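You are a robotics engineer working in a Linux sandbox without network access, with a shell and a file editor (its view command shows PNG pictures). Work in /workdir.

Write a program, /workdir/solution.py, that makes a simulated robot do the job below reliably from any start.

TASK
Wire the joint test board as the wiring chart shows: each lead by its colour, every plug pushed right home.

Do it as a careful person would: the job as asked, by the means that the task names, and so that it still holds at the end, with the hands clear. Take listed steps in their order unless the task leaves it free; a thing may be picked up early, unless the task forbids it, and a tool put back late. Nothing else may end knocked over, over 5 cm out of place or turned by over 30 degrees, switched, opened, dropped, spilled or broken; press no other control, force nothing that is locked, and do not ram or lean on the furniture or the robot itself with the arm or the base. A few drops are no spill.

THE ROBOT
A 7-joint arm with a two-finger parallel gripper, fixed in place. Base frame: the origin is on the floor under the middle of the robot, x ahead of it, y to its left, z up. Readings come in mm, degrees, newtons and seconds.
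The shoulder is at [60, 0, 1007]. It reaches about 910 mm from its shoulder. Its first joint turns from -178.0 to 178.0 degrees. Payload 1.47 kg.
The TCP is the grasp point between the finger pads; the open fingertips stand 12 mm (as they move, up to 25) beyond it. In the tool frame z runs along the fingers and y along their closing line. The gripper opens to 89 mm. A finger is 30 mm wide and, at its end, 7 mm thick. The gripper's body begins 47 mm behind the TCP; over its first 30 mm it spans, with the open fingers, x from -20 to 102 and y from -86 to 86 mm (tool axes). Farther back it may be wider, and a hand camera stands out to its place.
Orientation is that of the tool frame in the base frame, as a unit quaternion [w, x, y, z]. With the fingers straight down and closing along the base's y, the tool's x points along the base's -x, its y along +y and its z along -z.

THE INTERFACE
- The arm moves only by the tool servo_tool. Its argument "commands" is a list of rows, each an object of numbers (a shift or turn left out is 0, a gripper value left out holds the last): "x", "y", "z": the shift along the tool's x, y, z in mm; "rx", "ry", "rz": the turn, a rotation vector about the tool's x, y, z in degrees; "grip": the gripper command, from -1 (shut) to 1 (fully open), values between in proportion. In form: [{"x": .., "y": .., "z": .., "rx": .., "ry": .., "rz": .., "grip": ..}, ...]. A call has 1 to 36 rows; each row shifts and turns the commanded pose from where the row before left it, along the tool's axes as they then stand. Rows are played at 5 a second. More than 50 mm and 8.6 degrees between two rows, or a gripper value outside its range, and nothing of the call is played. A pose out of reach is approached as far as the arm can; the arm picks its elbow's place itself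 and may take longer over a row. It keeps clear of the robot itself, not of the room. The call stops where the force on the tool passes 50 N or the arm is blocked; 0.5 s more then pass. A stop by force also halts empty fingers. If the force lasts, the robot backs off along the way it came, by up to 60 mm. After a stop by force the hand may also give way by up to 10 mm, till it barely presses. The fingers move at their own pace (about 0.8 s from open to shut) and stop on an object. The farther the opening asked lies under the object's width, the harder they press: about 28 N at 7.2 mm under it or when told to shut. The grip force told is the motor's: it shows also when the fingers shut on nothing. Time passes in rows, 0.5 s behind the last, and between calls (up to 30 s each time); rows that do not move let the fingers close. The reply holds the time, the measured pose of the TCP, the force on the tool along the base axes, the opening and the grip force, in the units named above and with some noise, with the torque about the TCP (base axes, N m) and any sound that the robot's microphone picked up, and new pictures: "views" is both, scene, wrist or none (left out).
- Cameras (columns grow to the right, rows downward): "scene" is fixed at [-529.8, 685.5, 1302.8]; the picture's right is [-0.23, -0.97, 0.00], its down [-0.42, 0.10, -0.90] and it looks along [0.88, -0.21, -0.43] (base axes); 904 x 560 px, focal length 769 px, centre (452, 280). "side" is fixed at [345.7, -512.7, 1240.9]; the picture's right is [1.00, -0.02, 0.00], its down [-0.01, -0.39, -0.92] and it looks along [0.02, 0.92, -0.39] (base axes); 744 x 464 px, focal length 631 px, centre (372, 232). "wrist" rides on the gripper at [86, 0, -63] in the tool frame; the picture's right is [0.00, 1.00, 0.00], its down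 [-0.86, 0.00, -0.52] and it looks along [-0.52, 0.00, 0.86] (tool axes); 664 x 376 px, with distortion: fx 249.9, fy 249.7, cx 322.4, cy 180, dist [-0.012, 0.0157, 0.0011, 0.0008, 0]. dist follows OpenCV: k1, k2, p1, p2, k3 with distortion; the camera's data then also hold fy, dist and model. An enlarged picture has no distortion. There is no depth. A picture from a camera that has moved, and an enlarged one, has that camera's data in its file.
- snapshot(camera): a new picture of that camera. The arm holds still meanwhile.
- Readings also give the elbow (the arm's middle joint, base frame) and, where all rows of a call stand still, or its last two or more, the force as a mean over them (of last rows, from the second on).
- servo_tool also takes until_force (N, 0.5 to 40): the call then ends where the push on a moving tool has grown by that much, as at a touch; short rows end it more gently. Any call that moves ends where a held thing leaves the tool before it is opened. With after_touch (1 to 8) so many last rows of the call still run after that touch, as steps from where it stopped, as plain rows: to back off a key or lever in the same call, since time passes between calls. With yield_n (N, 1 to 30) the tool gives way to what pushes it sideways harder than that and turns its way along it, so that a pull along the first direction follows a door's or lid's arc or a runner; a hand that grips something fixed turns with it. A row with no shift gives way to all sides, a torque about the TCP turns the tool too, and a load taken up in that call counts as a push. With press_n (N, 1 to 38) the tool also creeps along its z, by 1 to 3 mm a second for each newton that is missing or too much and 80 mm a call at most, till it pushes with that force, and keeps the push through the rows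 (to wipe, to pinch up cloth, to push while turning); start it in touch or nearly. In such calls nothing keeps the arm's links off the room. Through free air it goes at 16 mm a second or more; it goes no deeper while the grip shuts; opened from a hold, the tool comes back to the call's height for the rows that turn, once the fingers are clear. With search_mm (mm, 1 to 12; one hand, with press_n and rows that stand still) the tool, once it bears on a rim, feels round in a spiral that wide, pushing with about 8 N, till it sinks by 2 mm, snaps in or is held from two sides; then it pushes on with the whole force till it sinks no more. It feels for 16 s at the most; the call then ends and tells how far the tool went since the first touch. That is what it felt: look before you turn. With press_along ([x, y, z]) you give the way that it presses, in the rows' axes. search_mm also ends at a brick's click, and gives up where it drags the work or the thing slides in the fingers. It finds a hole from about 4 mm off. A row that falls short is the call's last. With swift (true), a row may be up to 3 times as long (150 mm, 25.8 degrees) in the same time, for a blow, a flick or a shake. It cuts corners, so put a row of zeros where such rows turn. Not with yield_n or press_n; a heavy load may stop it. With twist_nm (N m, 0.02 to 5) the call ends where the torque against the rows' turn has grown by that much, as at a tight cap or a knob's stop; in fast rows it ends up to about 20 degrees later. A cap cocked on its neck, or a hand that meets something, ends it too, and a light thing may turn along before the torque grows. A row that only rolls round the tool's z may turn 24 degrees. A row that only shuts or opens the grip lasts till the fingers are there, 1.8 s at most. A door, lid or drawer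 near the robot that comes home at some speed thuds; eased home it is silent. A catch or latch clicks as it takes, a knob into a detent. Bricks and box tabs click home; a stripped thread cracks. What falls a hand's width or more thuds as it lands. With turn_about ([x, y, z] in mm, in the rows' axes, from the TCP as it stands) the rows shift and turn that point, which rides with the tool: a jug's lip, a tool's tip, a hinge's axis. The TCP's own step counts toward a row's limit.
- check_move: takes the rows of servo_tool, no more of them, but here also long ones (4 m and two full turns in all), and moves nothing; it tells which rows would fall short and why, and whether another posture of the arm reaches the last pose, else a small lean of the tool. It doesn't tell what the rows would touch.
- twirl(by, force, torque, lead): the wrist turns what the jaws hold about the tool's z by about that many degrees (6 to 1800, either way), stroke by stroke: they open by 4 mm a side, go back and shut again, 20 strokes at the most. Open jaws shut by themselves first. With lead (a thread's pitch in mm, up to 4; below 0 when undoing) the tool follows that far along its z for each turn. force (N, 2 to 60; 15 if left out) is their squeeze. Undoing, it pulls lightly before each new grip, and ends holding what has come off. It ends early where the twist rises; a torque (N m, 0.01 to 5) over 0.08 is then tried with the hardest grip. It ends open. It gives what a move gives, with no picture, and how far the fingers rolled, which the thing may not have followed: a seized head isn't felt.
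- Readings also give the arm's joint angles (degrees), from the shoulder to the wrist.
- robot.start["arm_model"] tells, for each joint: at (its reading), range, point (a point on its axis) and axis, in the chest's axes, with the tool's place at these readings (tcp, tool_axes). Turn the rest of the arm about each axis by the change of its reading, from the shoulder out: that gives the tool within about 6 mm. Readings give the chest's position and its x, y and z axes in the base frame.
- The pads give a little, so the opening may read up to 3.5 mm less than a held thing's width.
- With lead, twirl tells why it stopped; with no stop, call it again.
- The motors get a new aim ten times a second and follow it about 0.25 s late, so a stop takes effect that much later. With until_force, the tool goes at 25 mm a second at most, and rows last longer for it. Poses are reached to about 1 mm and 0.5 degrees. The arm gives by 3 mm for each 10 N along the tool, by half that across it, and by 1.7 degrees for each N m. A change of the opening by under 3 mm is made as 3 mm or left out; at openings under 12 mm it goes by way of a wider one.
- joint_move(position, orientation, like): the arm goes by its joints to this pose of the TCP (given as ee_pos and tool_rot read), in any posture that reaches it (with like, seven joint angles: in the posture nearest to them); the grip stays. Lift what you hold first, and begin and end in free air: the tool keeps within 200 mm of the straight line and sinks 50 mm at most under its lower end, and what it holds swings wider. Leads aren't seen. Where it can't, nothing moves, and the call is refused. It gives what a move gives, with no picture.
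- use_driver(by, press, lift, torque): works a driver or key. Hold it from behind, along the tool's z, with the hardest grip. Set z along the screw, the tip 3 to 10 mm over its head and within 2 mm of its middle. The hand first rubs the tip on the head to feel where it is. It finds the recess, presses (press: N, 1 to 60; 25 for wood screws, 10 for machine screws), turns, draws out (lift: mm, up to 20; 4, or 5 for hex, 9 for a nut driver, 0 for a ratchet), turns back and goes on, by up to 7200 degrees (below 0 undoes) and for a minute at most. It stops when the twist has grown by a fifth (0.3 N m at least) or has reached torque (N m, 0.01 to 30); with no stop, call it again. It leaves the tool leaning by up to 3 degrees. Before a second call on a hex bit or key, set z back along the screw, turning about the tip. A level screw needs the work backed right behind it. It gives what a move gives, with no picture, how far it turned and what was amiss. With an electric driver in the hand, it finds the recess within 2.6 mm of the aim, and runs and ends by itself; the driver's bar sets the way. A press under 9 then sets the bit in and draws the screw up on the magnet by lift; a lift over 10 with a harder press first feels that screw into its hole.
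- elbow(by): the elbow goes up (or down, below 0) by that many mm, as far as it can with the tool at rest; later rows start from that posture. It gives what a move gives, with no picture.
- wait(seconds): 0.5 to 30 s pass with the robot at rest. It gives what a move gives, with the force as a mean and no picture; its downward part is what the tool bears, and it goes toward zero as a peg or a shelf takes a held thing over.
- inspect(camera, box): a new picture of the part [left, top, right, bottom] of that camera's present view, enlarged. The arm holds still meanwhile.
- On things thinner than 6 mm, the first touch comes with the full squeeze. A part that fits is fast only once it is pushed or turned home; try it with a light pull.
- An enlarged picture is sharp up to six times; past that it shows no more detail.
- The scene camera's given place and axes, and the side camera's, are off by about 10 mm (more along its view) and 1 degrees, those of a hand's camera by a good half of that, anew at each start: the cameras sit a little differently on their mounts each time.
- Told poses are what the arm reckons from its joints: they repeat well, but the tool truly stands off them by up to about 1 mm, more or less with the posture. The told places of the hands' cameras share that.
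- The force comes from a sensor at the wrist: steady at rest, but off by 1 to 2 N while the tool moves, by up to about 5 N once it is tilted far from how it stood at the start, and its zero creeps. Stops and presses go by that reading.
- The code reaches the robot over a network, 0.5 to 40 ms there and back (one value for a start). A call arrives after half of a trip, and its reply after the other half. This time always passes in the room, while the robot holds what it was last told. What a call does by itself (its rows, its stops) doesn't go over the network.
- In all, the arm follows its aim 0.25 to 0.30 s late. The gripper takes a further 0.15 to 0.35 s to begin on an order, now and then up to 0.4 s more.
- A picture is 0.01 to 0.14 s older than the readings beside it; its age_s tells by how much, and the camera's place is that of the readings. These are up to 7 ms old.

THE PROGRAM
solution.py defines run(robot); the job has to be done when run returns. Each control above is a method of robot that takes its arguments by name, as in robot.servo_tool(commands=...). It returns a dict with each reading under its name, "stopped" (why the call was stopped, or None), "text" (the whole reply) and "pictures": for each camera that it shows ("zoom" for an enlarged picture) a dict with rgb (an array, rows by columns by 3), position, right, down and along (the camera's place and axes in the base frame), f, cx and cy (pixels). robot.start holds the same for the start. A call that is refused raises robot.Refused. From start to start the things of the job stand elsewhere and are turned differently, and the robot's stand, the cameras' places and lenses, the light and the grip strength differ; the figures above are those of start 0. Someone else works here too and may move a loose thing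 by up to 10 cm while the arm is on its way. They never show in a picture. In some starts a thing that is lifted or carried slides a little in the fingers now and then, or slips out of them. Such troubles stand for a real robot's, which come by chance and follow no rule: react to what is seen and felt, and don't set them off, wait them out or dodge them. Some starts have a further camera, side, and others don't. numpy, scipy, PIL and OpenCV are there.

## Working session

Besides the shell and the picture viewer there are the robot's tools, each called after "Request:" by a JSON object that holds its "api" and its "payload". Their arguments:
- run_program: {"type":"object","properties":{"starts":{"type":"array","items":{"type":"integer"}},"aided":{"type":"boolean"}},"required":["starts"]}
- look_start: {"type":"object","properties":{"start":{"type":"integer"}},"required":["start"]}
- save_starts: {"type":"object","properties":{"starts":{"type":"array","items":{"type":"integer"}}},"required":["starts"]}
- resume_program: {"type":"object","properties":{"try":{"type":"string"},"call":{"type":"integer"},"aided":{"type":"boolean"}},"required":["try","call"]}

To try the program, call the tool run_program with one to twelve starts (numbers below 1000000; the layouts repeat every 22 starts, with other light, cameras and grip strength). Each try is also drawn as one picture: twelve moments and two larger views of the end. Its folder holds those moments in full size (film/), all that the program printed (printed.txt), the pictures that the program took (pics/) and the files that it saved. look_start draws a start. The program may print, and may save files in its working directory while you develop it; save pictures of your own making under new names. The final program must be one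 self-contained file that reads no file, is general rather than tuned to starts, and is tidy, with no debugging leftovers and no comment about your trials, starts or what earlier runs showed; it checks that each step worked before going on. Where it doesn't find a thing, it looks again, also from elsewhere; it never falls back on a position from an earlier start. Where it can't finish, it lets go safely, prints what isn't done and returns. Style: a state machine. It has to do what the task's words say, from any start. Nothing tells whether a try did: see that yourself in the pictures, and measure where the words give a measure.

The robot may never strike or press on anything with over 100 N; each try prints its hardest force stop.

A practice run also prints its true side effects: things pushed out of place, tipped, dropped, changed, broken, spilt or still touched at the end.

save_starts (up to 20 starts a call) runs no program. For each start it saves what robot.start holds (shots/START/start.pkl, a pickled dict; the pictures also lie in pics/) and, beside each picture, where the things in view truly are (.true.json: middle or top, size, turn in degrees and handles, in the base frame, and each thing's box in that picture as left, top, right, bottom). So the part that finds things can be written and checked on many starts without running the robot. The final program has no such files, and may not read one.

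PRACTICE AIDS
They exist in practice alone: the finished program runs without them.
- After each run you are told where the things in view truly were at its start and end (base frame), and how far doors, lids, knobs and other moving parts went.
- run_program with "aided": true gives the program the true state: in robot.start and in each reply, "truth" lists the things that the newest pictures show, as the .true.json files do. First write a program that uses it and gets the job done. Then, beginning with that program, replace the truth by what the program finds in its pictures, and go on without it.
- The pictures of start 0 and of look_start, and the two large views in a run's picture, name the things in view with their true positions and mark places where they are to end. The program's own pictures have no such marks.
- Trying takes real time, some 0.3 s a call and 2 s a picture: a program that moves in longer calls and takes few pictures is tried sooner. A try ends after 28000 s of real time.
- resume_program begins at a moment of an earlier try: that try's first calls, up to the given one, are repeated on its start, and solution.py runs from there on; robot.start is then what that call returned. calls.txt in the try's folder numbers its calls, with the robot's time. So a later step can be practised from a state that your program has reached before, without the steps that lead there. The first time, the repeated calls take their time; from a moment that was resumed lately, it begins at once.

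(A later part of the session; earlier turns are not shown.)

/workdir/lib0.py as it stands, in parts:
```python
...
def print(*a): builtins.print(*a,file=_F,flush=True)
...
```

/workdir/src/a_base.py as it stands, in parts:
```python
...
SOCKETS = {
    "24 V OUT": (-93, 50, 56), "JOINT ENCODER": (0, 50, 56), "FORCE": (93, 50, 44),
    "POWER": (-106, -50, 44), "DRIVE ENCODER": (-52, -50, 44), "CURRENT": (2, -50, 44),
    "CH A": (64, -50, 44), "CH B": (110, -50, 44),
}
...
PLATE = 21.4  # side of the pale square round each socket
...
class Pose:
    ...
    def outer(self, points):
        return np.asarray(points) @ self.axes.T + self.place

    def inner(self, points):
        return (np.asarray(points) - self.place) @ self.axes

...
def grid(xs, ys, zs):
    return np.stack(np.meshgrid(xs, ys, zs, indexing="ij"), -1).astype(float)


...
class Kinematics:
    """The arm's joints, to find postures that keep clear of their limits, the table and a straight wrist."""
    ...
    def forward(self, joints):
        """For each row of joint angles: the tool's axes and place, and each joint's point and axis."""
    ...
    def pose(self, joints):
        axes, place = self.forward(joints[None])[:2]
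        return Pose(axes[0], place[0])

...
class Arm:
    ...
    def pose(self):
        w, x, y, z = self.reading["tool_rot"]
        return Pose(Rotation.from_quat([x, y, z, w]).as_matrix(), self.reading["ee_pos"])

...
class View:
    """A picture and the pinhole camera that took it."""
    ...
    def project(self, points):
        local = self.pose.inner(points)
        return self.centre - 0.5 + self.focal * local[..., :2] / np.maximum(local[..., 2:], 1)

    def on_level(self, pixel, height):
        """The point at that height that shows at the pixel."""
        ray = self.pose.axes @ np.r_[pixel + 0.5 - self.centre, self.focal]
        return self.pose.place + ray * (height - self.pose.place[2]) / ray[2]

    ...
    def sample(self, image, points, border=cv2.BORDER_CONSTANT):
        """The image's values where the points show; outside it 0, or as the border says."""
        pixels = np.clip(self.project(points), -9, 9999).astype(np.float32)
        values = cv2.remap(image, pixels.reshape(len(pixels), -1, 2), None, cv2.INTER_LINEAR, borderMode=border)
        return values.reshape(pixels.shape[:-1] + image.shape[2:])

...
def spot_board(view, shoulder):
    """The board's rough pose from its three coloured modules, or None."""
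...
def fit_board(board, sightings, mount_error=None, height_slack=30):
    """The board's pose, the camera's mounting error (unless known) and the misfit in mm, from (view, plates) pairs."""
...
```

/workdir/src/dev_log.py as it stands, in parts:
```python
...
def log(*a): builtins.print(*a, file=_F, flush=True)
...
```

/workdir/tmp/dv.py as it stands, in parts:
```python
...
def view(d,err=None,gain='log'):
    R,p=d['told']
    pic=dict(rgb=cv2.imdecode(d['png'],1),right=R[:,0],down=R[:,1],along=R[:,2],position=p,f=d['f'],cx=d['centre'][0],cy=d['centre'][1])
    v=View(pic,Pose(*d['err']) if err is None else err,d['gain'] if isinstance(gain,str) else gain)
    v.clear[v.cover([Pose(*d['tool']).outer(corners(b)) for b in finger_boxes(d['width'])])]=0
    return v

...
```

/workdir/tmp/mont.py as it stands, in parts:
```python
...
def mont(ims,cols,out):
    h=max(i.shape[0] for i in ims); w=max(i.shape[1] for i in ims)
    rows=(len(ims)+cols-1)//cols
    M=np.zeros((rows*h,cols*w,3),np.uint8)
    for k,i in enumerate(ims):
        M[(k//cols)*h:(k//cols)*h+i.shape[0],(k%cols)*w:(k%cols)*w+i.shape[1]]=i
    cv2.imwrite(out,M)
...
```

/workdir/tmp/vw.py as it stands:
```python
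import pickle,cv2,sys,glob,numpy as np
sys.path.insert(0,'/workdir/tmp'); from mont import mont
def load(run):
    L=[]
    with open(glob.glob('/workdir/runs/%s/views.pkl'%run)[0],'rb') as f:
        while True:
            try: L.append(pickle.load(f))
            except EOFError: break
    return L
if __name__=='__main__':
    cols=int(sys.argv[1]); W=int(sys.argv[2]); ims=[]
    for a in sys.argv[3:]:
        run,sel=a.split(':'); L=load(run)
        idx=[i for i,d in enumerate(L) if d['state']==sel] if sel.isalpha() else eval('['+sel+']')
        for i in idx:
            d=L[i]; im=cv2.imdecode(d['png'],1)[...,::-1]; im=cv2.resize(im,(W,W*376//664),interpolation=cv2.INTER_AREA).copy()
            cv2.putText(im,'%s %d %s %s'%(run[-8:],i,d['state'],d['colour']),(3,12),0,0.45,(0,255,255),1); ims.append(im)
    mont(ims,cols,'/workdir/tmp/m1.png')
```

View /workdir/tmp/m1.png

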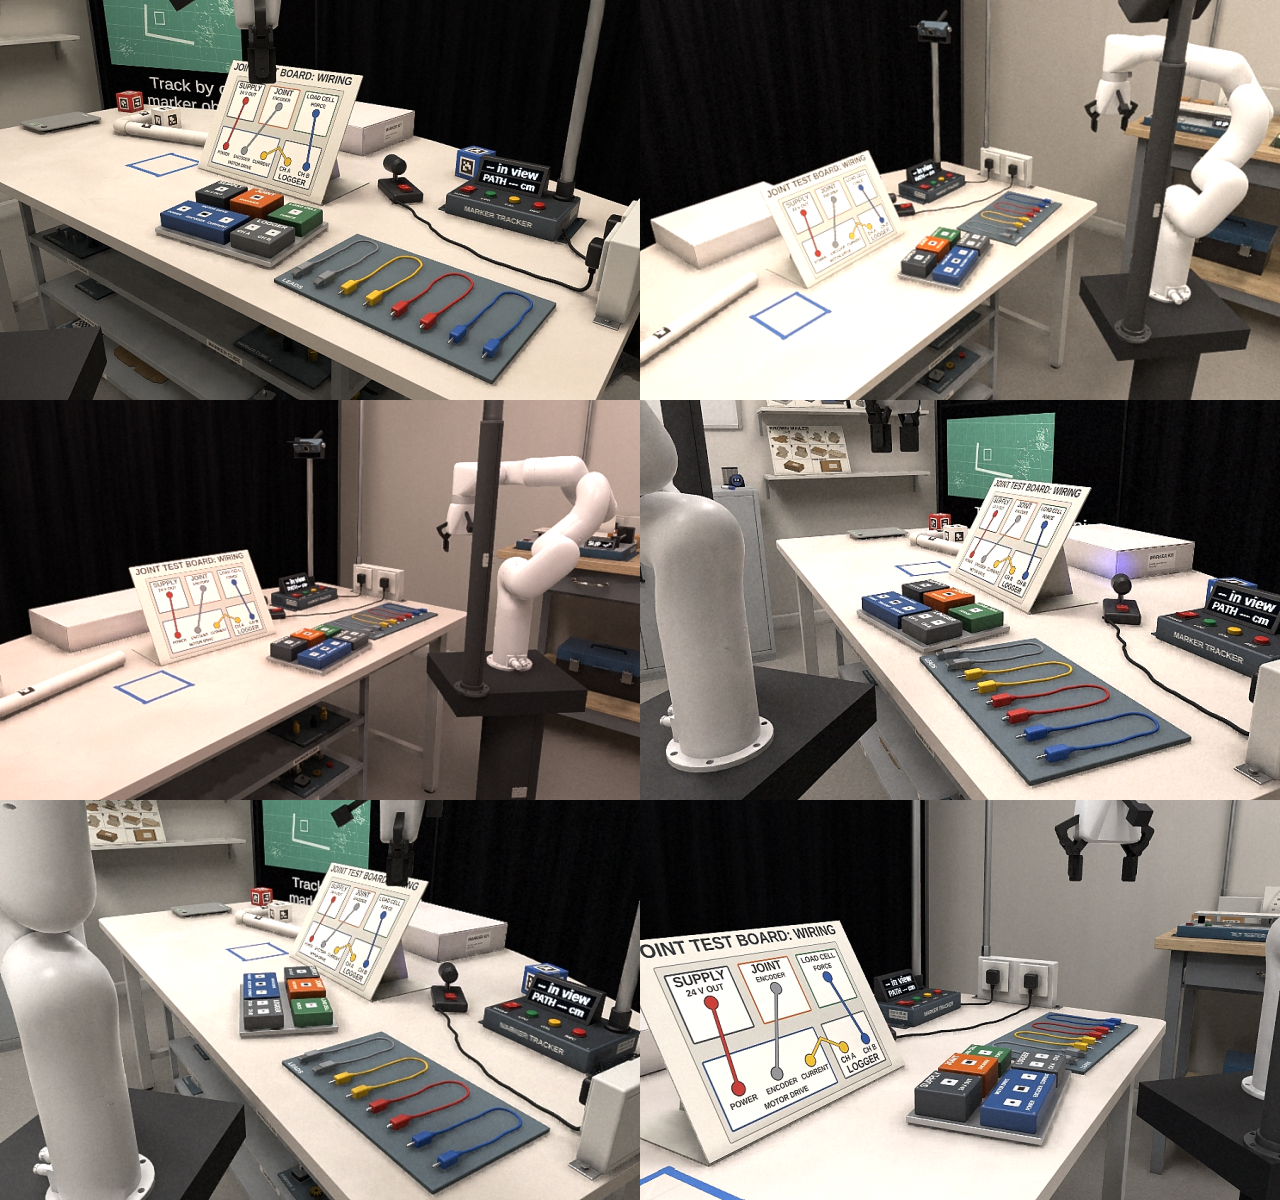

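```bash
cd /workdir/tmp && cat > t23.py <<'E'
from dv import *
for n,px,base in ((8,(492,330),(531,294)),(13,(470,290),(511,262))):
    s=pickle.load(open(f'/workdir/shots/{n}/start.pkl','rb')); v=View(s['pictures']['side']); h,w=v.rgb.shape[:2]
    f=np.array([w/640,h/400])
    print(n,v.on_level(np.array(px)*f,742),v.on_level(np.array(base)*f,742))
# wrist views of the stand
ims=[]
for n in (0,2,12,15,18,21):
    L=load(f'014_start{n}'); best=None
    for d in L:
        v=view(d); p=np.array([-110,170,742.]); q=v.project(p)
        if v.pose.inner(p)[2]>100 and 60<q[0]<600 and 60<q[1]<320:
            sc=-abs(q[0]-332)-abs(q[1]-188)
            if best is None or sc>best[0]: best=(sc,v,q)
    if best:
        _,v,q=best; im=np.clip(v.rgb*1.6,0,255).astype(np.uint8)[...,::-1].copy(); cv2.circle(im,tuple(int(x) for x in q),4,(0,255,0),-1); ims.append(im); print(n,q)
if ims: mont(ims,2,'/workdir/tmp/m1.png')
E
python3 t23.py
```

```text
8 [-94.6 154.7 742. ] [ 47.3 -22.3 742. ]
13 [-68.8 165.  742. ] [120.6 -28.3 742. ]
12 [197.5 252.4]
```

View /workdir/tmp/m1.png

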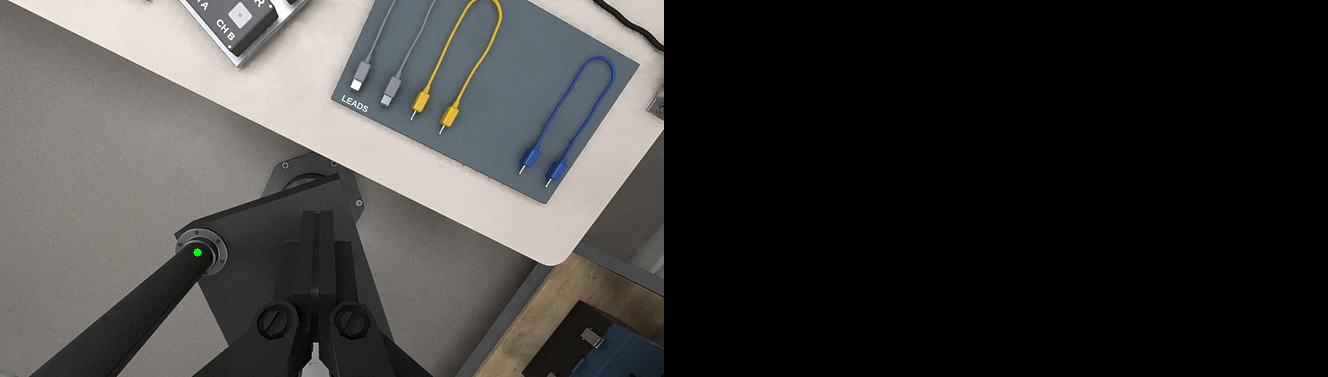

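```bash
cd /workdir/tmp && cat > t24.py <<'E'
from dv import *
import re
rows=[]
for n in (0,2,12,15,18,21):
    k=Kinematics(pickle.load(open(f'/workdir/shots/{n}/start.pkl','rb'))); prev=None
    for l in open(f'/workdir/runs/014_start{n}/dbg.txt'):
        m=re.search(r' J (\[.*?\])',l)
        if m:
            J=eval(m.group(1)); kind='body' if "robot's body" in l else 'leg' if ' leg' in l else 'ok'
            rows.append((kind,J,prev,n,k)); prev=J
        elif 'REFUSED' in l:
            m=re.search(r'\[(.*)\]',l)
            if m: rows.append(('REF',[float(x) for x in m.group(1).split()],prev,n,k))
print(k.points.round(), k.zero)
def dist(k,J,M):
    a,p,P,A=k.forward(np.array([J],float)); pts=np.array([P[0,1],P[0,3],P[0,4],P[0,5],P[0,6],p[0]-a[0][:,2]*170,p[0]])
    out=[]
    for u,v in zip(pts,pts[1:]):
        s=np.linspace(0,1,15)[:,None]; out.append(np.linalg.norm((u+s*(v-u))[:,:2]-M,axis=1).min())
    return np.array(out)
M=np.array([-105,165])
for r in rows:
    if r[0]=='body': print('body',r[3],r[1],dist(r[4],r[1],M).round())
seen=set()
for r in rows:
    if r[0]=='REF' and tuple(r[2]) not in seen: seen.add(tuple(r[2])); print('REF',r[3],dist(r[4],r[2],M).min().round(),np.array(r[1]).astype(int),dist(r[4],r[1],M).round())
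L=sorted([r for r in rows if r[0] in('leg','ok')],key=lambda r:dist(r[4],r[1],M).min())
for r in L[:14]: print(r[0],r[3],r[1],dist(r[4],r[1],M).round())
E
python3 t24.py
```

```text
[[  60.   -0. 1007.]
 [  60.   -0. 1007.]
 [  23. -116. 1273.]
 [  38.  -71. 1295.]
 [ 147.  261. 1264.]
 [ 147.  261. 1264.]
 [ 170.  334. 1167.]] [  72.6  -24.6   -0.8  132.4   -0.3   72.2 -108. ]
body 0 [70, 15, 54, 149, -98, 81, 156] [169.  65.  84.  84. 144. 144.]
body 15 [54, 16, 72, 147, -102, 74, 148] [190.  66.  89.  89. 151. 151.]
body 15 [62, 20, 63, 148, -108, 79, 152] [185.  70.  87.  87. 148. 148.]
body 15 [106, 6, 9, 153, -110, 59, 158] [161.  81.  99.  99. 147. 147.]
body 15 [78, 11, 42, 150, -94, 74, 157] [164.  73.  92.  92. 148. 148.]
body 15 [112, 41, 5, 149, 73, -77, 10] [ 87.  73.  73.  73. 171. 171.]
REF 0 65.0 [ 67 -20  54 149 -77  58 134] [231.  25.  66.  66. 148. 148.]
REF 2 118.0 [156  42 -75 128 113  24  11] [ 35.  18. 278. 278. 368. 368.]
REF 2 120.0 [157  55 -75 127  82  33  65] [ 43.  23. 275. 275. 372. 372.]
REF 12 51.0 [118  14   1 100 -34  70  68] [122.  66. 251. 251. 328. 328.]
REF 12 82.0 [114  23   4  89 -39  79  29] [ 97.  77. 296. 296. 369. 369.]
REF 12 49.0 [121  15   1 102 -44  79  90] [114.  54. 245. 245. 314. 314.]
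REF 12 80.0 [ 77 -11  38 142 -85  49 127] [216.  62. 114. 114. 189. 189.]
REF 12 161.0 [118   2   0 119  -7  39  17] [174.  68. 186. 186. 279. 279.]
REF 12 197.0 [113 -26   0 146  -9  41  24] [233.  88.  95.  95. 160. 160.]
REF 12 117.0 [114  16   0 133 -77  74 147] [120.  84. 177. 177. 237. 237.]
REF 12 59.0 [114  15  15 117 -68  94 135] [116.  40. 203. 203. 255. 255.]
REF 15 114.0 [114  13   0 133 -98  50 141] [131.  84. 176. 176. 236. 236.]
REF 15 66.0 [ 52 -23  72 144 -72  51 129] [220.  10.  79.  79. 158. 158.]
REF 15 153.0 [118   7   0 113  -6  40  16] [152.  69. 211. 211. 305. 305.]
REF 15 148.0 [124  -9   0 132  -8  38  20] [227.  46. 115. 115. 208. 208.]
REF 15 93.0 [118 -13   0 145 -85  52 124] [233.  68.  97.  97. 169. 169.]
REF 15 114.0 [118  16  -6 117 -55  65 140] [118.  84. 236. 236. 304. 304.]
REF 15 113.0 [114  13   0 133 -99  50 141] [131.  84. 176. 176. 236. 236.]
REF 15 70.0 [ 58 -22  63 147 -81  48 134] [225.  16.  72.  72. 152. 152.]
REF 15 82.0 [136 -25  -8 152 -66  73 108] [233.  36.  36.  36. 107. 107.]
REF 15 73.0 [ 75 -22  42 152 -74  56 130] [233.  47.  69.  69. 147. 147.]
REF 15 102.0 [116  26   0 142  82 -60 -14] [ 88.  76. 127. 127. 211. 211.]
REF 15 73.0 [114   8   5 152  86 -69 -21] [148.  65.  87.  87. 171. 171.]
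REF 21 101.0 [151  49 -75 112  76  43   1] [ 15.  12. 322. 322. 419. 419.]
REF 21 101.0 [151  50 -75 111  74  44   5] [ 17.  14. 323. 323. 420. 420.]
REF 21 87.0 [151  50 -75 111  72  44   9] [ 17.  14. 323. 323. 420. 420.]
REF 21 84.0 [151  50 -75 111  71  44  11] [ 17.  14. 323. 323. 420. 420.]
REF 21 100.0 [151  51 -75 110  69  43  15] [ 18.  17. 324. 324. 422. 422.]
REF 21 100.0 [151  52 -75 109  69  44  16] [ 18.  20. 326. 326. 423. 423.]
ok 21 [140, 45, -56, 112, 68, 29, 10] [ 23.  23. 324. 324. 420. 420.]
ok 21 [140, 45, -56, 111, 68, 29, 10] [ 23.  23. 326. 326. 422. 422.]
ok 21 [138, 43, -54, 112, 69, 27, 7] [ 32.  32. 326. 326. 423. 423.]
ok 21 [138, 43, -54, 112, 68, 27, 8] [ 32.  32. 326. 326. 423. 423.]
ok 21 [137, 42, -51, 112, 61, 24, 16] [ 35.  35. 322. 322. 420. 420.]
ok 21 [137, 42, -51, 112, 61, 24, 17] [ 35.  35. 322. 322. 420. 420.]
ok 21 [136, 47, -50, 111, 74, 25, 6] [ 35.  36. 325. 325. 419. 419.]
ok 21 [136, 47, -50, 111, 74, 25, 6] [ 35.  36. 325. 325. 419. 419.]
ok 21 [137, 42, -52, 111, 60, 25, 18] [ 35.  35. 327. 327. 426. 426.]
ok 21 [136, 42, -51, 111, 60, 25, 18] [ 39.  39. 328. 328. 426. 426.]
ok 21 [134, 46, -47, 110, 63, 23, 16] [ 42.  42. 326. 326. 423. 423.]
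ok 21 [134, 46, -48, 111, 73, 24, 4] [ 43.  43. 327. 327. 421. 421.]
ok 21 [134, 46, -48, 111, 73, 24, 3] [ 43.  43. 327. 327. 421. 421.]
ok 21 [133, 45, -46, 111, 64, 22, 14] [ 46.  46. 325. 325. 421. 421.]
```

```bash
cd /workdir/tmp && python3 sm.py 014_start0,014_start18,014_start21 0 700 | cut -c1-260
```

```text
== 014_start0
SURVEY
36 red POWE F[0.97 [337,-236,16]L1;0.97 [379,-258,16]L0] +3 +4 (c5 th28 d-0.0 w14.0) spot[22,-154] land(25,-164,17)t51 S:[0.9 1.5] sw-30 H0.98/21 SNAP short
107 red 24 REF REF F[0.91 [-7,-134,14]L38] +3 +4 (c7 th28 d6.0 w14.0) S:None PUT_DOWN SURVEY
171 red 24 F[0.90 [-9,-134,14]L39] +3 +4 (c8 th28 d6.0 w14.0) S:None PUT_DOWN SURVEY
236 red 24 F[0.89 [-11,-133,14]L40] +3 +4 (c8 th28 d6.0 w14.0) S:None PUT_DOWN SURVEY
303 red 24 F[0.89 [-13,-132,14]L40] +3 +4 (c8 th28 d6.0 w14.0) S:None PUT_DOWN SURVEY
367 red 24 F[0.89 [-15,-131,15]L41] +3 +4 (c8 th28 d6.0 w14.0) S:None PUT_DOWN SURVEY
431 red 24 F[0.89 [-16,-132,14]L40] +3 +4 (c8 th28 d6.0 w14.0) S:None PUT_DOWN SURVEY
== 014_start18
SURVEY
38 red POWE F[0.96 [369,-182,16]L1;0.96 [416,-191,16]L1] +3 +4 (c3 th28 d1.5 w14.4) spot[22,-154] land(29,-156,19)t50 S:[ 2.6 -0.2] sw-15 H0.98/28 SNAP
105 red 24 F[0.89 [-7,-131,16]L42] +3 +4 (c9 th28 d6.0 w14.0) S:None PUT_DOWN SURVEY
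174 red 24 F[0.88 [-10,-131,15]L41] +3 +4 (c9 th28 d6.0 w14.0) S:None PUT_DOWN SURVEY
240 red 24 F[0.88 [-12,-132,15]L41] +3 +4 (c9 th28 d6.0 w14.0) S:None PUT_DOWN SURVEY
305 red 24 F[0.88 [-15,-132,15]L41] +3 +4 (c9 th28 d6.0 w14.0) S:None PUT_DOWN SURVEY
370 red 24 F[0.89 [-16,-132,15]L41] +3 +4 (c9 th28 d6.0 w14.0) S:None PUT_DOWN SURVEY
436 red 24 F[0.89 [-20,-132,15]L41] +3 +4 (c9 th28 d6.0 w14.0) S:None PUT_DOWN SURVEY
== 014_start21
SURVEY
38 red POWE F[1.00 [492,-61,16]L0;1.00 [444,-64,16]L0] +3 +4 (c5 th28 d0.0 w14.4) spot[22,-154] land(10,-155,13)t72 S:[0.9 0.7] sw-15 H0.99/28 SNAP
102 red 24 F[0.89 [-36,-126,16]L44] +3 +4 (c12 th28 d6.0 w14.0) S:None PUT_DOWN REF SURVEY
176 red 24 F[0.88 [-36,-125,16]L44] +3 +4 (c12 th28 d6.0 w14.0) S:None PUT_DOWN REF SURVEY
250 red 24 F[0.88 [-37,-125,16]L44] +3 +4 (c11 th28 d6.0 w14.0) S:None PUT_DOWN REF SURVEY
326 red 24 F[0.88 [-37,-125,16]L44] +3 +4 (c11 th28 d6.0 w14.4) S:None PUT_DOWN REF SURVEY
402 red 24 F[0.88 [-39,-125,16]L44] +3 +4 (c11 th28 d6.0 w14.0) S:None PUT_DOWN REF SURVEY
479 red 24 F[0.88 [-41,-124,16]L45] +3 +4 (c10 th28 d6.0 w14.0) S:None PUT_DOWN REF SURVEY
```

```bash
cd /workdir/tmp && cat lay.py; cat fake.py; cat smoke.py
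```

```text
import sys; sys.path.insert(0,'/workdir'); sys.path.insert(0,'/workdir/tmp')
from lib0 import *
from mont import mont
def ortho(c,org,yaw,z,x0,x1,y0,y1,s):
    X,Y=np.meshgrid(np.arange(x0,x1,s),np.arange(y1,y0,-s))
    P=np.stack([X,Y,0*X],-1)@rotv(UP,yaw).T+[org[0],org[1],z]
    uv=proj(c,P).astype(np.float32)
    return cv2.remap(c['rgb'],uv[...,0],uv[...,1],cv2.INTER_LINEAR)
ims=[]
for i in range(22):
    s=pickle.load(open(f'/workdir/shots/{i}/start.pkl','rb'))
    im=ortho(s['pictures']['scene'],(0,0),-45,750,-650,450,150,950,2.5)[...,::-1].copy()
    im=np.clip(im*1.3,0,255).astype(np.uint8)
    o=rotv(UP,45)@np.array([60,0,0.]); px=(int((o[0]+650)/2.5),int((950-o[1])/2.5))
    for r in (400,500,600,700): cv2.circle(im,px,int(r/2.5),(0,255,0) if r!=700 else (0,0,255),1)
    cv2.putText(im,str(i),(3,14),0,0.5,(0,255,255),1)
    ims.append(im)
mont(ims,4,'/workdir/tmp/m1.png')
from dv import *
import glob,json
class Refused(Exception): pass
class Fake:
    Refused=Refused
    def __init__(s,n):
        s.start=pickle.load(open(f'/workdir/shots/{n}/start.pkl','rb')); s.k=Kinematics(s.start)
        s.j=np.array(s.start['joint angles'],float); s.w=88.8; s.t=0; s.inhand=0; s.log=[]; s.p=s.k.pose(s.j); s.notes=[]
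    def reply(s,text=''):
        x,y,z,w=Rotation.from_matrix(s.p.axes).as_quat()
        return {'ee_pos':s.p.place.tolist(),'tool_rot':[w,x,y,z],'joint angles':s.j.tolist(),'width':s.w,'stopped':None,'text':text,'time_s':s.t}
    def servo_tool(s,commands,**o):
        assert len(commands)<=36
        p=s.p; worst=0; jump=0
        for r in commands:
            v=np.array([r.get(k,0) for k in ('x','y','z','rx','ry','rz')]); assert np.linalg.norm(v[:3])<=50 and np.linalg.norm(v[3:])<=8.6,v
            p=p@small_pose(v); j,st=s.k.solve(p,s.j[None]); jump=max(jump,np.abs(j[0]-s.j).max()); s.j=j[0]; worst=max(worst,st[0]); s.t+=0.2
            if 'grip' in r: s.w=max((r['grip']+1)*44.5,s.inhand)
        s.p=p if st[0]<np.inf else s.k.pose(s.j); s.t+=0.5
        if worst>60 or jump>25: s.notes.append('%s servo strain %.0f jump %.0f J%s'%(s.state,worst,jump,s.j.round()))
        return s.reply('heard: snap' if 'press_n' in o else '')
    def joint_move(s,position,orientation,like):
        w,x,y,z=orientation; p=Pose(Rotation.from_quat([x,y,z,w]).as_matrix(),position)
        j,st=s.k.solve(p,np.array([like])); d=np.abs(j[0]-s.j).max()
        if st[0]==np.inf or d>80: s.notes.append('%s leg strain %.0f d %.0f J%s'%(s.state,st[0],d,j[0].round()))
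        s.j=j[0]; s.p=p; s.t+=1.5; s.legs=getattr(s,'legs',0)+1
        return s.reply()
    def wait(s,seconds): s.t+=seconds; return s.reply()
    def snapshot(s,camera): return s.start
def truths(n):
    T=[]
    for f in glob.glob(f'/workdir/shots/{n}/pics/*.true.json'):
        d=json.load(open(f)); T+=(d if isinstance(d,list) else d.get('things',[]))
    return T
def trial(n,verbose=False):
    R=Fake(n); job=Job(R); arm=job.arm; T=truths(n)
    b=spot_board(View(R.start['pictures']['scene']),arm.kinematics.shoulder)
    if b is None: print(n,'no board'); return
    mat=[t for t in T if t['name']=='kitting board'][0]; M=Pose(turn(UP,mat['yaw']),mat['centre'])
    P={c:[t for t in T if t['name']==c+' plug'] for c in PLUGS}
    edge=min(np.dot(t['centre'],heading(45)) for c in P for t in P[c])-50
    b=b.shifted(heading(45)*25); edge=b.place@heading(45)-195
    Arm.look=lambda self,*a:R.log.append(('look',R.state))
    def survey():
        job.look_down(b.place,400,[0]); middle=b.outer([0,0,45]); bearing=arm.kinematics.bearing(middle)
        for swing, tilt, back, side in ((-35, 15, -20, -60), (-10, 45, 150, -50), (15, 38, 90, 110), (40, 22, 10, 40)):
            if not job.travel(arm.eased(job.viewpoint(middle, attitude(bearing + swing, tilt), 290, back, side))): R.notes.append('survey view missed')
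        job.board=b; job.table=t=Table(b); pts=b.outer(t.cells); l=M.inner(pts)
        t.mat=(np.abs(l[...,0])<190)&(np.abs(l[...,1])<115); t.bare=(pts@heading(45)>edge)&(t.blocks==0); t.ground=np.maximum(t.blocks,t.mat*8); t.update=lambda v:None
        return job.map_table
    job.survey=survey
    def fp(views,table,place,span):
        if job.anchor:
            az=azimuth_of(b.outer(SOCKETS[job.anchor])-job.spots[-1]); lean=int(os.environ.get('LEAN',20))
            p=Pose(attitude(az,lean),job.spots[-1]+UP*(table.at(table.ground,job.spots[-1])+5+10*math.sin(math.radians(lean)))); return [Fit(.9,p,[.9,.9])]
        return [Fit(.9,tpose(t,PLUGS[job.colour].pin).shifted(UP*(b.place[2]-750)),[.9,.9]) for t in P[job.colour][:2]]
    import dv; G=vars(dv); G['find_plugs']=fp; G['PlugView']=lambda *a,**k:None; G['looks_home']=lambda *a:True
    G['fit_held']=lambda v,g:Fit(.9,g,[.9]); 
    def lc(): R.inhand=job.grasp.plug.width; return True
    job.look_closer=lc
    def ss(target):
        aside = target.shifted((job.plug.pin + 44) * UP + 45 * target.axes[:, 1]) @ job.held.inverse()
        return target if job.travel(aside, target @ job.held.inverse(), 105) else None
    job.sight_socket=ss
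    st=job.survey; out=[]; t0=time.time()
    while st:
        R.state=st.__name__; nx=st()
        if R.state=='find' and nx==job.pick: g=job.grasp; out.append('%s g%.0f th%.0f'%(job.colour[0],g.cost,np.degrees(np.arcsin(-(g.tool.inverse()@g.frame).axes[2,0]))))
        if R.state=='lay_tail': out[-1]+=' spot%s'%b.inner(job.spots[-1])[:2].round().astype(int)
        if R.state=='carry' and job.target: out[-1]+=' sw%.0f J6=%.0f'%(wrap(job.target.azimuth-job.table.yaw-90),R.j[5])
        if R.state in('put_down','unplug','dropped'): out.append(R.state.upper())
        st=nx
    print(n,'yaw %.0f r %.0f t %.0f legs %d cpu %.0f'%(job.table.yaw,np.hypot(*b.place[:2]),R.t,R.legs,time.time()-t0),' | '.join(out) if verbose else '')
    for x in R.notes[:6]: print('    ',x)
for n in sys.argv[2:]: trial(int(n),sys.argv[1]=='v')
import sys,os,random; sys.argv=sys.argv[:1]+['q']+sys.argv[1:1]; N=int(os.environ.get('N',0)); random.seed(int(os.environ.get('SEED',0)))
from fake import *
os.chdir('/tmp'); open('dbg.txt','w'); open('views.pkl','w')
G={}; src=open('/workdir/solution.py').read(); exec(src,G)
R=Fake(N); pic=R.start['pictures']['wrist']; T=truths(N); R.state=''
mount=R.p.inverse()@View(pic).pose
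def inspect(camera,box):
    assert box[2]>box[0] and box[3]>box[1] and min(box)>=0,box
    c=R.p@mount; return {'pictures':{'zoom':dict(pic,position=c.place,right=c.axes[:,0],down=c.axes[:,1],along=c.axes[:,2])}}
R.inspect=inspect; r0=R.reply
def reply(text=''):
    if 'snap' in text and random.random()<0.3: text=''
    if R.inhand and random.random()<0.01: R.inhand=0; R.w=0 if R.w<20 else R.w
    return dict(r0(text),wrist_force=[0,0,0])
R.reply=reply
b=spot_board(View(R.start['pictures']['scene']),R.k.shoulder).shifted(heading(45)*25); GP=G['Pose']; b=GP(b.axes,b.place)
def over(name,f):
    g=G[name]
    def h(*a,**k): return f(g(*a,**k),*a)
    G[name]=h
over('spot_board',lambda r,*a:b)
over('find_plates',lambda r,v,bd,names,reach:{n:v.project(b.outer(SOCKETS[n])) for n in names} if random.random()<0.9 else {})
def fp(r,views,table,place,span):
    job=G['JOB']; table.bare[:]=b.outer(table.cells)@heading(45)>b.place@heading(45)-195
    if random.random()<0.35: return []
    if job.anchor:
        sp=job.spots[-1] if job.spots else b.outer([0,-150,0])
        p=GP(attitude(azimuth_of(b.outer(SOCKETS[job.anchor])-sp),20),sp+UP*16); return [G['Fit'](.9,p,[.9,.9])]
    return [G['Fit'](.9,GP(*(lambda p:(p.axes,p.place))(tpose(t,10))),[.9,.9]) for t in T if t['name']==job.colour+' plug'][:2]
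over('find_plugs',fp)
def far(r,v,g): R.inhand=G['JOB'].grasp.plug.width if G['JOB'].grasp else 0; return G['Fit'](.9,g,[.9])
over('fit_any_roll',far); over('fit_held',lambda r,v,g:G['Fit'](.9,g,[.9])); over('looks_home',lambda r,*a:random.random()<0.8)
G['run'](R)
```

```bash
cd /workdir/tmp && cat > lay2.py <<'E'
from dv import *
ims=[]
for i in range(22):
    s=pickle.load(open(f'/workdir/shots/{i}/start.pkl','rb')); k=Kinematics(s); v=View(s['pictures']['scene'])
    b=spot_board(v,k.shoulder)
    P=b.outer(grid(np.arange(-330,450,3.),np.arange(260,-300,-3.),[0])[:,:,0])
    im=np.clip(v.sample(v.rgb,P)*1.2,0,255).astype(np.uint8).transpose(1,0,2)[...,::-1].copy()
    f=lambda p:(int((p[0]+330)/3),int((260-p[1])/3))
    cv2.rectangle(im,f((-140,100)),f((140,-100)),(0,255,0),1)
    o=b.inner(k.shoulder); cv2.circle(im,f(o),int(700/3),(0,0,255),1); cv2.circle(im,f(o),int(400/3),(0,0,255),1)
    cv2.putText(im,str(i),(3,14),0,0.5,(0,255,255),2)
    ims.append(im)
mont(ims,5,'/workdir/tmp/m1.png')
E
python3 lay2.py
```

```text
(no output)
```

View /workdir/tmp/m1.png

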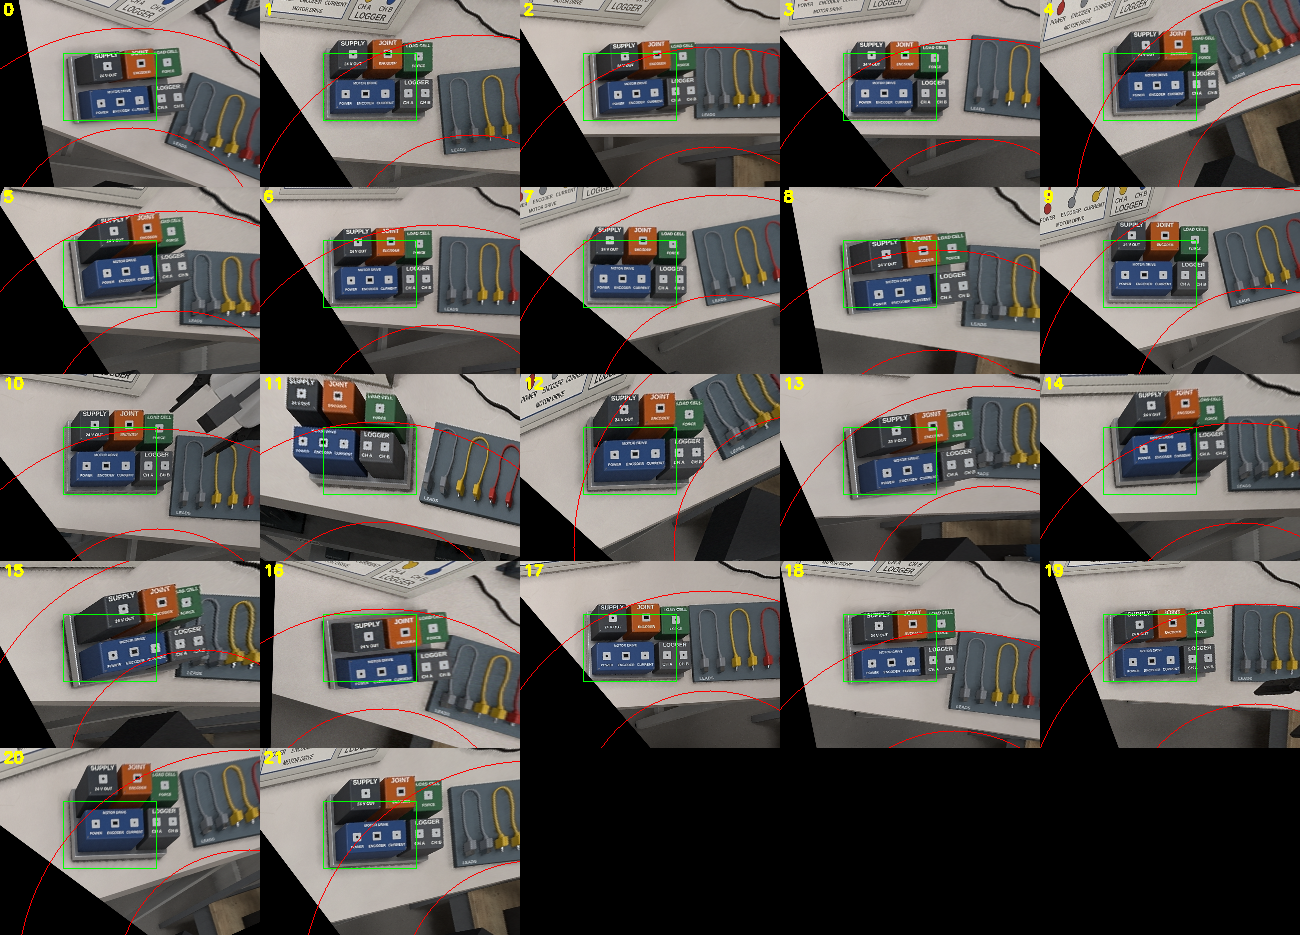

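```bash
cd /workdir/tmp && for r in 014_start2 014_start12 014_start15; do python3 sm.py $r | grep -A1 -E "spot|==" | grep -v "^--" | sed -E 's/\+[0-9] //g; s/ \(c[^)]*\)//; s/S:.*//; s/REF //g' | cut -c1-150 | head -24; done
```

```text
== 014_start2
SURVEY
38 red POWE F[0.95 [445,-84,16]L0;0.95 [397,-82,16]L0] spot[-268,-82] land(-230,-84,11)t82 
123 red 24 F[] F[0.92 [-148,-108,13]L19;0.69 [-111,-49,49]L-16] 
237 red 24 F[0.91 [-131,-111,10]L4;0.80 [-107,-52,60]L80] UNPLUG FORCE spot[-270,-32] <pop> spot[-270,-32] land(-314,-86,9)t90 
315 red 24 F[] F[0.63 [-110,-49,49]L-17] F[0.82 [-104,-51,55]L86] F[0.90 [-105,-52,56]L88] UNPLUG <pop> spot[-256,18] spot[-256,18] land(-308,-40,9)t9
408 red 24 F[] F[0.99 [-248,-121,6]L3;0.60 [-109,-51,50]L-16] LOST(None)
439 red 24 F[0.96 [-247,-121,7]L-1] UNPLUG <pop> spot[-228,60] spot[-228,60] land(-265,35,9)t90 
514 red 24 F[0.96 [-238,-4,10]L-0] UNPLUG <pop> spot[-312,-58] spot[-312,-58] short short short land(-194,-19,80)t26 
622 red POWE F[0.69 [-158,-54,9]L-39] F[] F[] F[] F[] F[] F[]
1375 blu CHB F[0.95 [474,-92,15]L2;0.94 [518,-94,17]L1] spot[234,52] land(226,36,23)t70 
1477 blu CHB F[0.93 [470,-97,17]L10] spot[206,-84] land(209,-53,21)t66 
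1615 blu CHB F[0.91 [453,27,16]L2;0.91 [484,-93,19]L24] spot[244,4] land(239,20,22)t65 
1678 blu FORC F[0.92 [236,18,19]L8]
1746 blu FORC F[0.95 [235,15,20]L8] F[] F[0.63 [116,-47,49]L-3] F[0.90 [236,15,19]L8;0.60 [114,-46,72]L41] UNPLUG <pop> spot[202,-34] spot[202,-34] la
1838 blu FORC F[0.95 [182,-10,18]L11;0.83 [110,-51,54]L88] LOST(c16 th28 d6.0)
== 014_start12
SURVEY
42 red POWE F[1.00 [475,125,16]L0;1.00 [432,105,16]L0] spot[22,-154] land(-8,-155,18)t51 
118 red 24 F[0.90 [-20,-132,13]L33] 
347 gre DRIV F[0.89 [305,47,17]L0;0.83 [261,28,18]L-5] spot[76,-154] land(106,-118,12)t79 
429 gre JOIN F[0.84 [-38,-160,15]L23] 
636 yel CURR F[0.99 [384,83,17]L-0;0.99 [340,63,17]L-0] spot[-72,-198] land(-74,-187,15)t61 
711 yel CHA F[0.97 [-158,-193,8]L-3;0.92 [3,-50,60]L-90] 
766 blu CHB F[0.99 [555,158,17]L1;0.95 [512,139,15]L2] spot[274,-60] land(281,-72,14)t65 
867 blu CHB F[0.90 [501,130,16]L2;0.87 [526,135,20]L21] spot[262,22] land(257,-3,24)t60 
== 014_start15
SURVEY
38 red POWE F[0.96 [374,-123,17]L0;0.96 [420,-134,16]L0] spot[-270,-62] land(-212,-82,14)t66 
106 red 24 F[0.90 [-171,-76,13]L-37;0.63 [-108,-50,62]L-57] UNPLUG <pop> spot[-266,-10] spot[-266,-10] land(-229,-40,13)t69 
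230 red POWE F[0.89 [-248,-10,10]L31] spot[-230,60] land(-213,47,17)t60 
295 red 24 F[0.91 [-190,33,14]L29] LOST(c19 th28 d6.0)
363 gre DRIV F[0.86 [242,-94,17]L2;0.87 [195,-83,20]L-14] spot[82,-148] land(68,-116,21)t55 
429 gre JOIN F[0.80 [62,-110,20]L39] 
490 yel CURR F[0.96 [288,-105,17]L1;0.96 [336,-116,16]L1] spot[130,-154] land(111,-174,14)t54 
557 yel CHA F[0.89 [89,-140,16]L36] 
598 blu CHB <pop> F[0.95 [519,-158,16]L2;0.95 [472,-148,15]L2] spot[268,-98] land(253,-104,26)t54 
694 blu CHB F[0.95 [476,-145,17]L10;0.61 [536,-57,15]L8] spot[274,-48] land(280,-33,23)t63 
790 blu CHB F[0.94 [481,-142,15]L3;0.90 [446,-25,16]L0] spot[222,-172] land(232,-108,22)t64 
892 blu CHB F[0.95 [401,-62,16]L-1;0.93 [482,-136,19]L1] spot[266,4] land(273,-12,17)t90 
1000 blu FORC F[0.97 [211,4,16]L-7] 
```

```bash
cd /workdir/tmp && cat > t25.py <<'E'
from dv import *
old=find_plates
def new(view, board, names, reach, dbg=None):
    cell = 0.25
    steps = np.arange(-14 - reach, 14 + reach + cell / 2, cell)
    patch = grid(steps, steps, [0])[:, :, 0]
    paleness = np.log(view.rgb.min(2) + 5)
    half, gap, inner = round(PLATE / 2 / cell), round(1.3 / cell), slice(round(14 / cell), -round(14 / cell))
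    found = {}
    for name in names:
        points = board.outer(patch + SOCKETS[name])
        image, clear = view.sample(paleness, points), view.sample(view.clear, points)
        sides = []
        for axis, sign in itertools.product((0, 1), (-1, 1)):
            step = np.roll(image, sign * gap, axis) - np.roll(image, -sign * gap, axis)
            edge = ndimage.uniform_filter1d(clear * np.tanh(step / 0.4), 2 * (half - gap) + 1, 1 - axis)
            sides.append(np.roll(edge, -sign * half, axis)[inner, inner])
        score = np.min(sides, 0)
        if dbg is not None: dbg[name]=score.max()
        if score.max() > 0.25:
            peak = np.maximum(score - 0.7 * score.max(), 0)
            shift = cell * np.array(ndimage.center_of_mass(peak)) - reach
            found[name] = view.project(board.outer(np.r_[shift, 0] + SOCKETS[name]))
    return found
if __name__=='__main__':
  for n in (0,2,12,15,18,21):
    L=load(f'014_start{n}'); last=[d for d in L if d['board']][0]; b=Pose(*last['board']); err=Pose(*last['err'])
    sv=[d for d in L if d['state']=='survey'][1:5]
    for f in (old,new):
        S=[(v,f(v,b,SOCKETS,5)) for v in [view(d,err) for d in sv]]
        p,e,m=fit_board(b,S); print(n,f.__name__,[len(s[1]) for s in S],b.inner(p.place),'misfit %.2f'%m,end=' | ')
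    print()
    k=0
    for d in L:
        if d['state']=='carry' and k<4:
            k+=1; v=view(d); b=Pose(*d['board']); D={}; r=new(v,b,SOCKETS,5,D)
            print('   ',d['n'],d['socket'],' '.join('%s %.2f%s'%(nm[:4],D[nm],str((b.inner(v.on_level(r[nm],b.outer(SOCKETS[nm])[2]+1.6))-SOCKETS[nm])[:2]) if nm in r else '') for nm in D if D[nm]>0.1))
E
python3 t25.py
```

```text
0 find_plates [8, 8, 8, 6] [-0.  -0.1  1.5] misfit 0.16 | 0 new [8, 8, 8, 7] [-0.1 -0.2  1.4] misfit 0.15 | 
    10 POWER CURR 0.99[-0.   0.7]
    11 POWER DRIV 0.99[-0.1  1.4] CURR 0.60[-0.6  1.2]
    17 24 V OUT 
    18 24 V OUT 24 V 0.13
2 find_plates [8, 8, 8, 6] [ 0.  -0.   0.7] misfit 0.15 | 2 new [8, 8, 8, 7] [-0.  -0.   0.6] misfit 0.13 | 
    10 POWER CURR 0.65[0.3 0.7]
    11 POWER DRIV 0.68[0.3 0.8] CURR 0.99[-0.1  1.1]
    19 24 V OUT 
    20 24 V OUT 24 V 0.25
12 find_plates [7, 7, 7, 6] [ 0.1 -0.   1.7] misfit 0.17 | 12 new [8, 7, 7, 6] [ 0.1 -0.   1.7] misfit 0.15 | 
    10 POWER CURR 0.69[-0.6  0.9]
    11 POWER DRIV 0.99[-0.6  1.2] CURR 0.15
    17 24 V OUT 
    18 24 V OUT 
15 find_plates [8, 6, 7, 6] [-0.  -0.   0.6] misfit 0.14 | 15 new [8, 6, 8, 7] [ 0.1 -0.1  0.7] misfit 0.17 | 
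    10 POWER CURR 0.98[0.3 0.9]
    11 POWER DRIV 0.99[0.2 1.6] CURR 1.00[-0.   1.6]
    18 POWER CURR 0.98[0.8 0.3]
    29 POWER CURR 0.98[0.4 1.1]
18 find_plates [8, 8, 8, 6] [-0.   0.1 -0.7] misfit 0.27 | 18 new [8, 8, 8, 6] [-0.1  0.1 -0.7] misfit 0.26 | 
    10 POWER POWE 0.11 CURR 0.98[ 1.2 -0.9]
    11 POWER DRIV 0.99[ 1.1 -0.4] CURR 0.26[ 2.5 -1.2]
    17 24 V OUT 
    18 24 V OUT 
21 find_plates [8, 7, 7, 6] [ 0.  -0.   0.3] misfit 0.16 | 21 new [8, 7, 7, 6] [ 0.  -0.   0.3] misfit 0.15 | 
    10 POWER DRIV 0.12 CURR 0.99[0.6 0.5]
    11 POWER DRIV 0.99[-0.1  0.5] CURR 0.67[-0.   0.2]
    17 24 V OUT POWE 0.27[-0.   1.3]
    18 24 V OUT 
```

```bash
cd /workdir/tmp && python3 vw.py 3 420 014_start0:10,11,17,18 014_start18:17,18
```

```text
(no output)
```

View /workdir/tmp/m1.png

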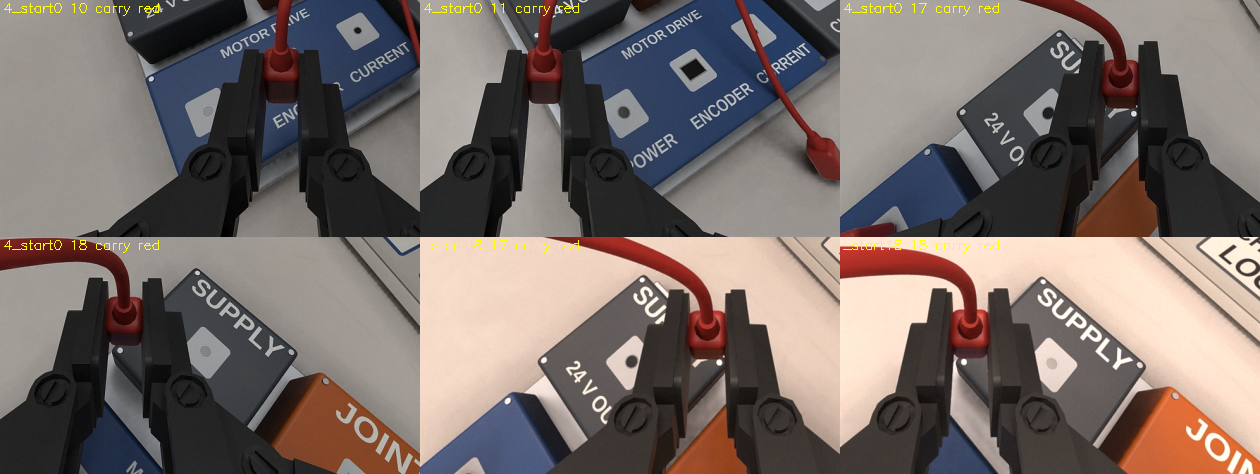

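```bash
cd /workdir/tmp && cat > t26.py <<'E'
import re,sys,glob,numpy as np
for r in sys.argv[1:]:
  for f in sorted(glob.glob(f'/workdir/runs/{r}*/dbg.txt')):
    st=None; out=[]
    for l in open(f):
        l=l.strip()
        if l.startswith('## '):
            if out: print(f.split('/')[-2][-7:],col,' | '.join(out))
            out=[]; st=l.split()[1]; col=l.split()[2][:3]
        elif st=='lay_tail' and re.match(r'#\d+ move',l):
            m=re.match(r'#\d+ move \S+ (\[.*?\]) az(\S+) t(\S+)',l); p=np.array(eval(m.group(1))); az=np.radians(float(m.group(2)))
            T=re.findall(r'\((\[.*?\]), (\S+), (\S+)\)',l)
            if not T: continue
            t=min(T,key=lambda t:eval(t[0])[2]); q=np.array(eval(t[0]))-p
            s='%4.0f %4.0f %4.0f t%s'%(q[0]*np.cos(az)+q[1]*np.sin(az),-q[0]*np.sin(az)+q[1]*np.cos(az),q[2],t[2])
            if p[2]>330 or p[2]<200 and out: out.append(s)
E
python3 t26.py 014 | cut -c1-150 | head -40
```

```text
_start0 red   59  -17 -300 t6 |  109   18 -302 t8 |  132  -27 -173 t51
start12 red   58  -16 -300 t7 |   65   -2 -301 t4 |  103   21 -173 t51
start12 gre   70    9 -306 t4 |   50   29 -308 t9 |   94   95 -178 t79
start12 yel   57  -15 -301 t6 |   52   14 -310 t7 |   64  -96 -175 t61
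start12 blu   53  -17 -308 t7 |  105   22 -306 t7 |  122  -52 -176 t65
start12 blu   39   -1 -316 t8 |   83    3 -313 t2 |  111    0 -165 t60
start15 red   55  -18 -301 t7 |   27   -5 -315 t9 |  -64  -31 -176 t66
start15 red   27   40 -292 t17 |   38    6 -301 t9 |   93   -9 -305 t8 |  -81   23 -177 t69
start15 red   58    8 -295 t4 |   73   12 -304 t4 |  -55   88 -173 t60
start15 gre   69   11 -309 t4 |   82   16 -308 t3 |   95  -20 -170 t55
start15 yel   56  -18 -305 t7 |   53  -41 -304 t10 |  108  -67 -177 t54
start15 blu   51  -19 -310 t7 |   42  -25 -310 t9 |  113   -9 -164 t54
start15 blu   56   -9 -303 t7 |  109    8 -301 t8 |  131   15 -167 t63
start15 blu   54   25 -299 t5 |   72   69 -296 t8 |   95   23 -168 t64
start15 blu   73   -3 -290 t36 |  108  -49 -278 t43 |  127   -7 -172 t90
start18 red   54  -14 -300 t7 |  109   23 -294 t8 |  127  -34 -171 t50
_start2 red   60  -17 -298 t6 |   39   12 -325 t2 |  -74  -50 -179 t82
_start2 red  -53    7 -267 t23 |  -41  -25 -256 t25 | -173    6 -181 t90
_start2 red  -53   16 -256 t23 |  -52   16 -256 t22 |  -69   -8 -235 t19 | -161   37 -181 t90
_start2 red  -24   35 -263 t22 |  -31   23 -241 t24 | -111   91 -182 t90
_start2 red   10   30 -270 t23 |   11   25 -271 t23 |   13    6 -272 t21 |    6   18 -273 t20 |   -8   24 -270 t26
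_start2 blu   63  -17 -300 t7 |   58    3 -319 t4 |  100   38 -167 t70
_start2 blu   51  -17 -307 t9 |   90   38 -305 t7 |  118   29 -169 t66
_start2 blu   61   -8 -306 t8 |   97    4 -295 t7 |  124   32 -167 t65
_start2 blu   86  -37 -297 t14 |   66   -3 -305 t7 |   47   31 -306 t7 |  113   33 -164 t57
start21 red   57  -15 -301 t7 |   45  -15 -308 t8 |   80  -83 -177 t72
```

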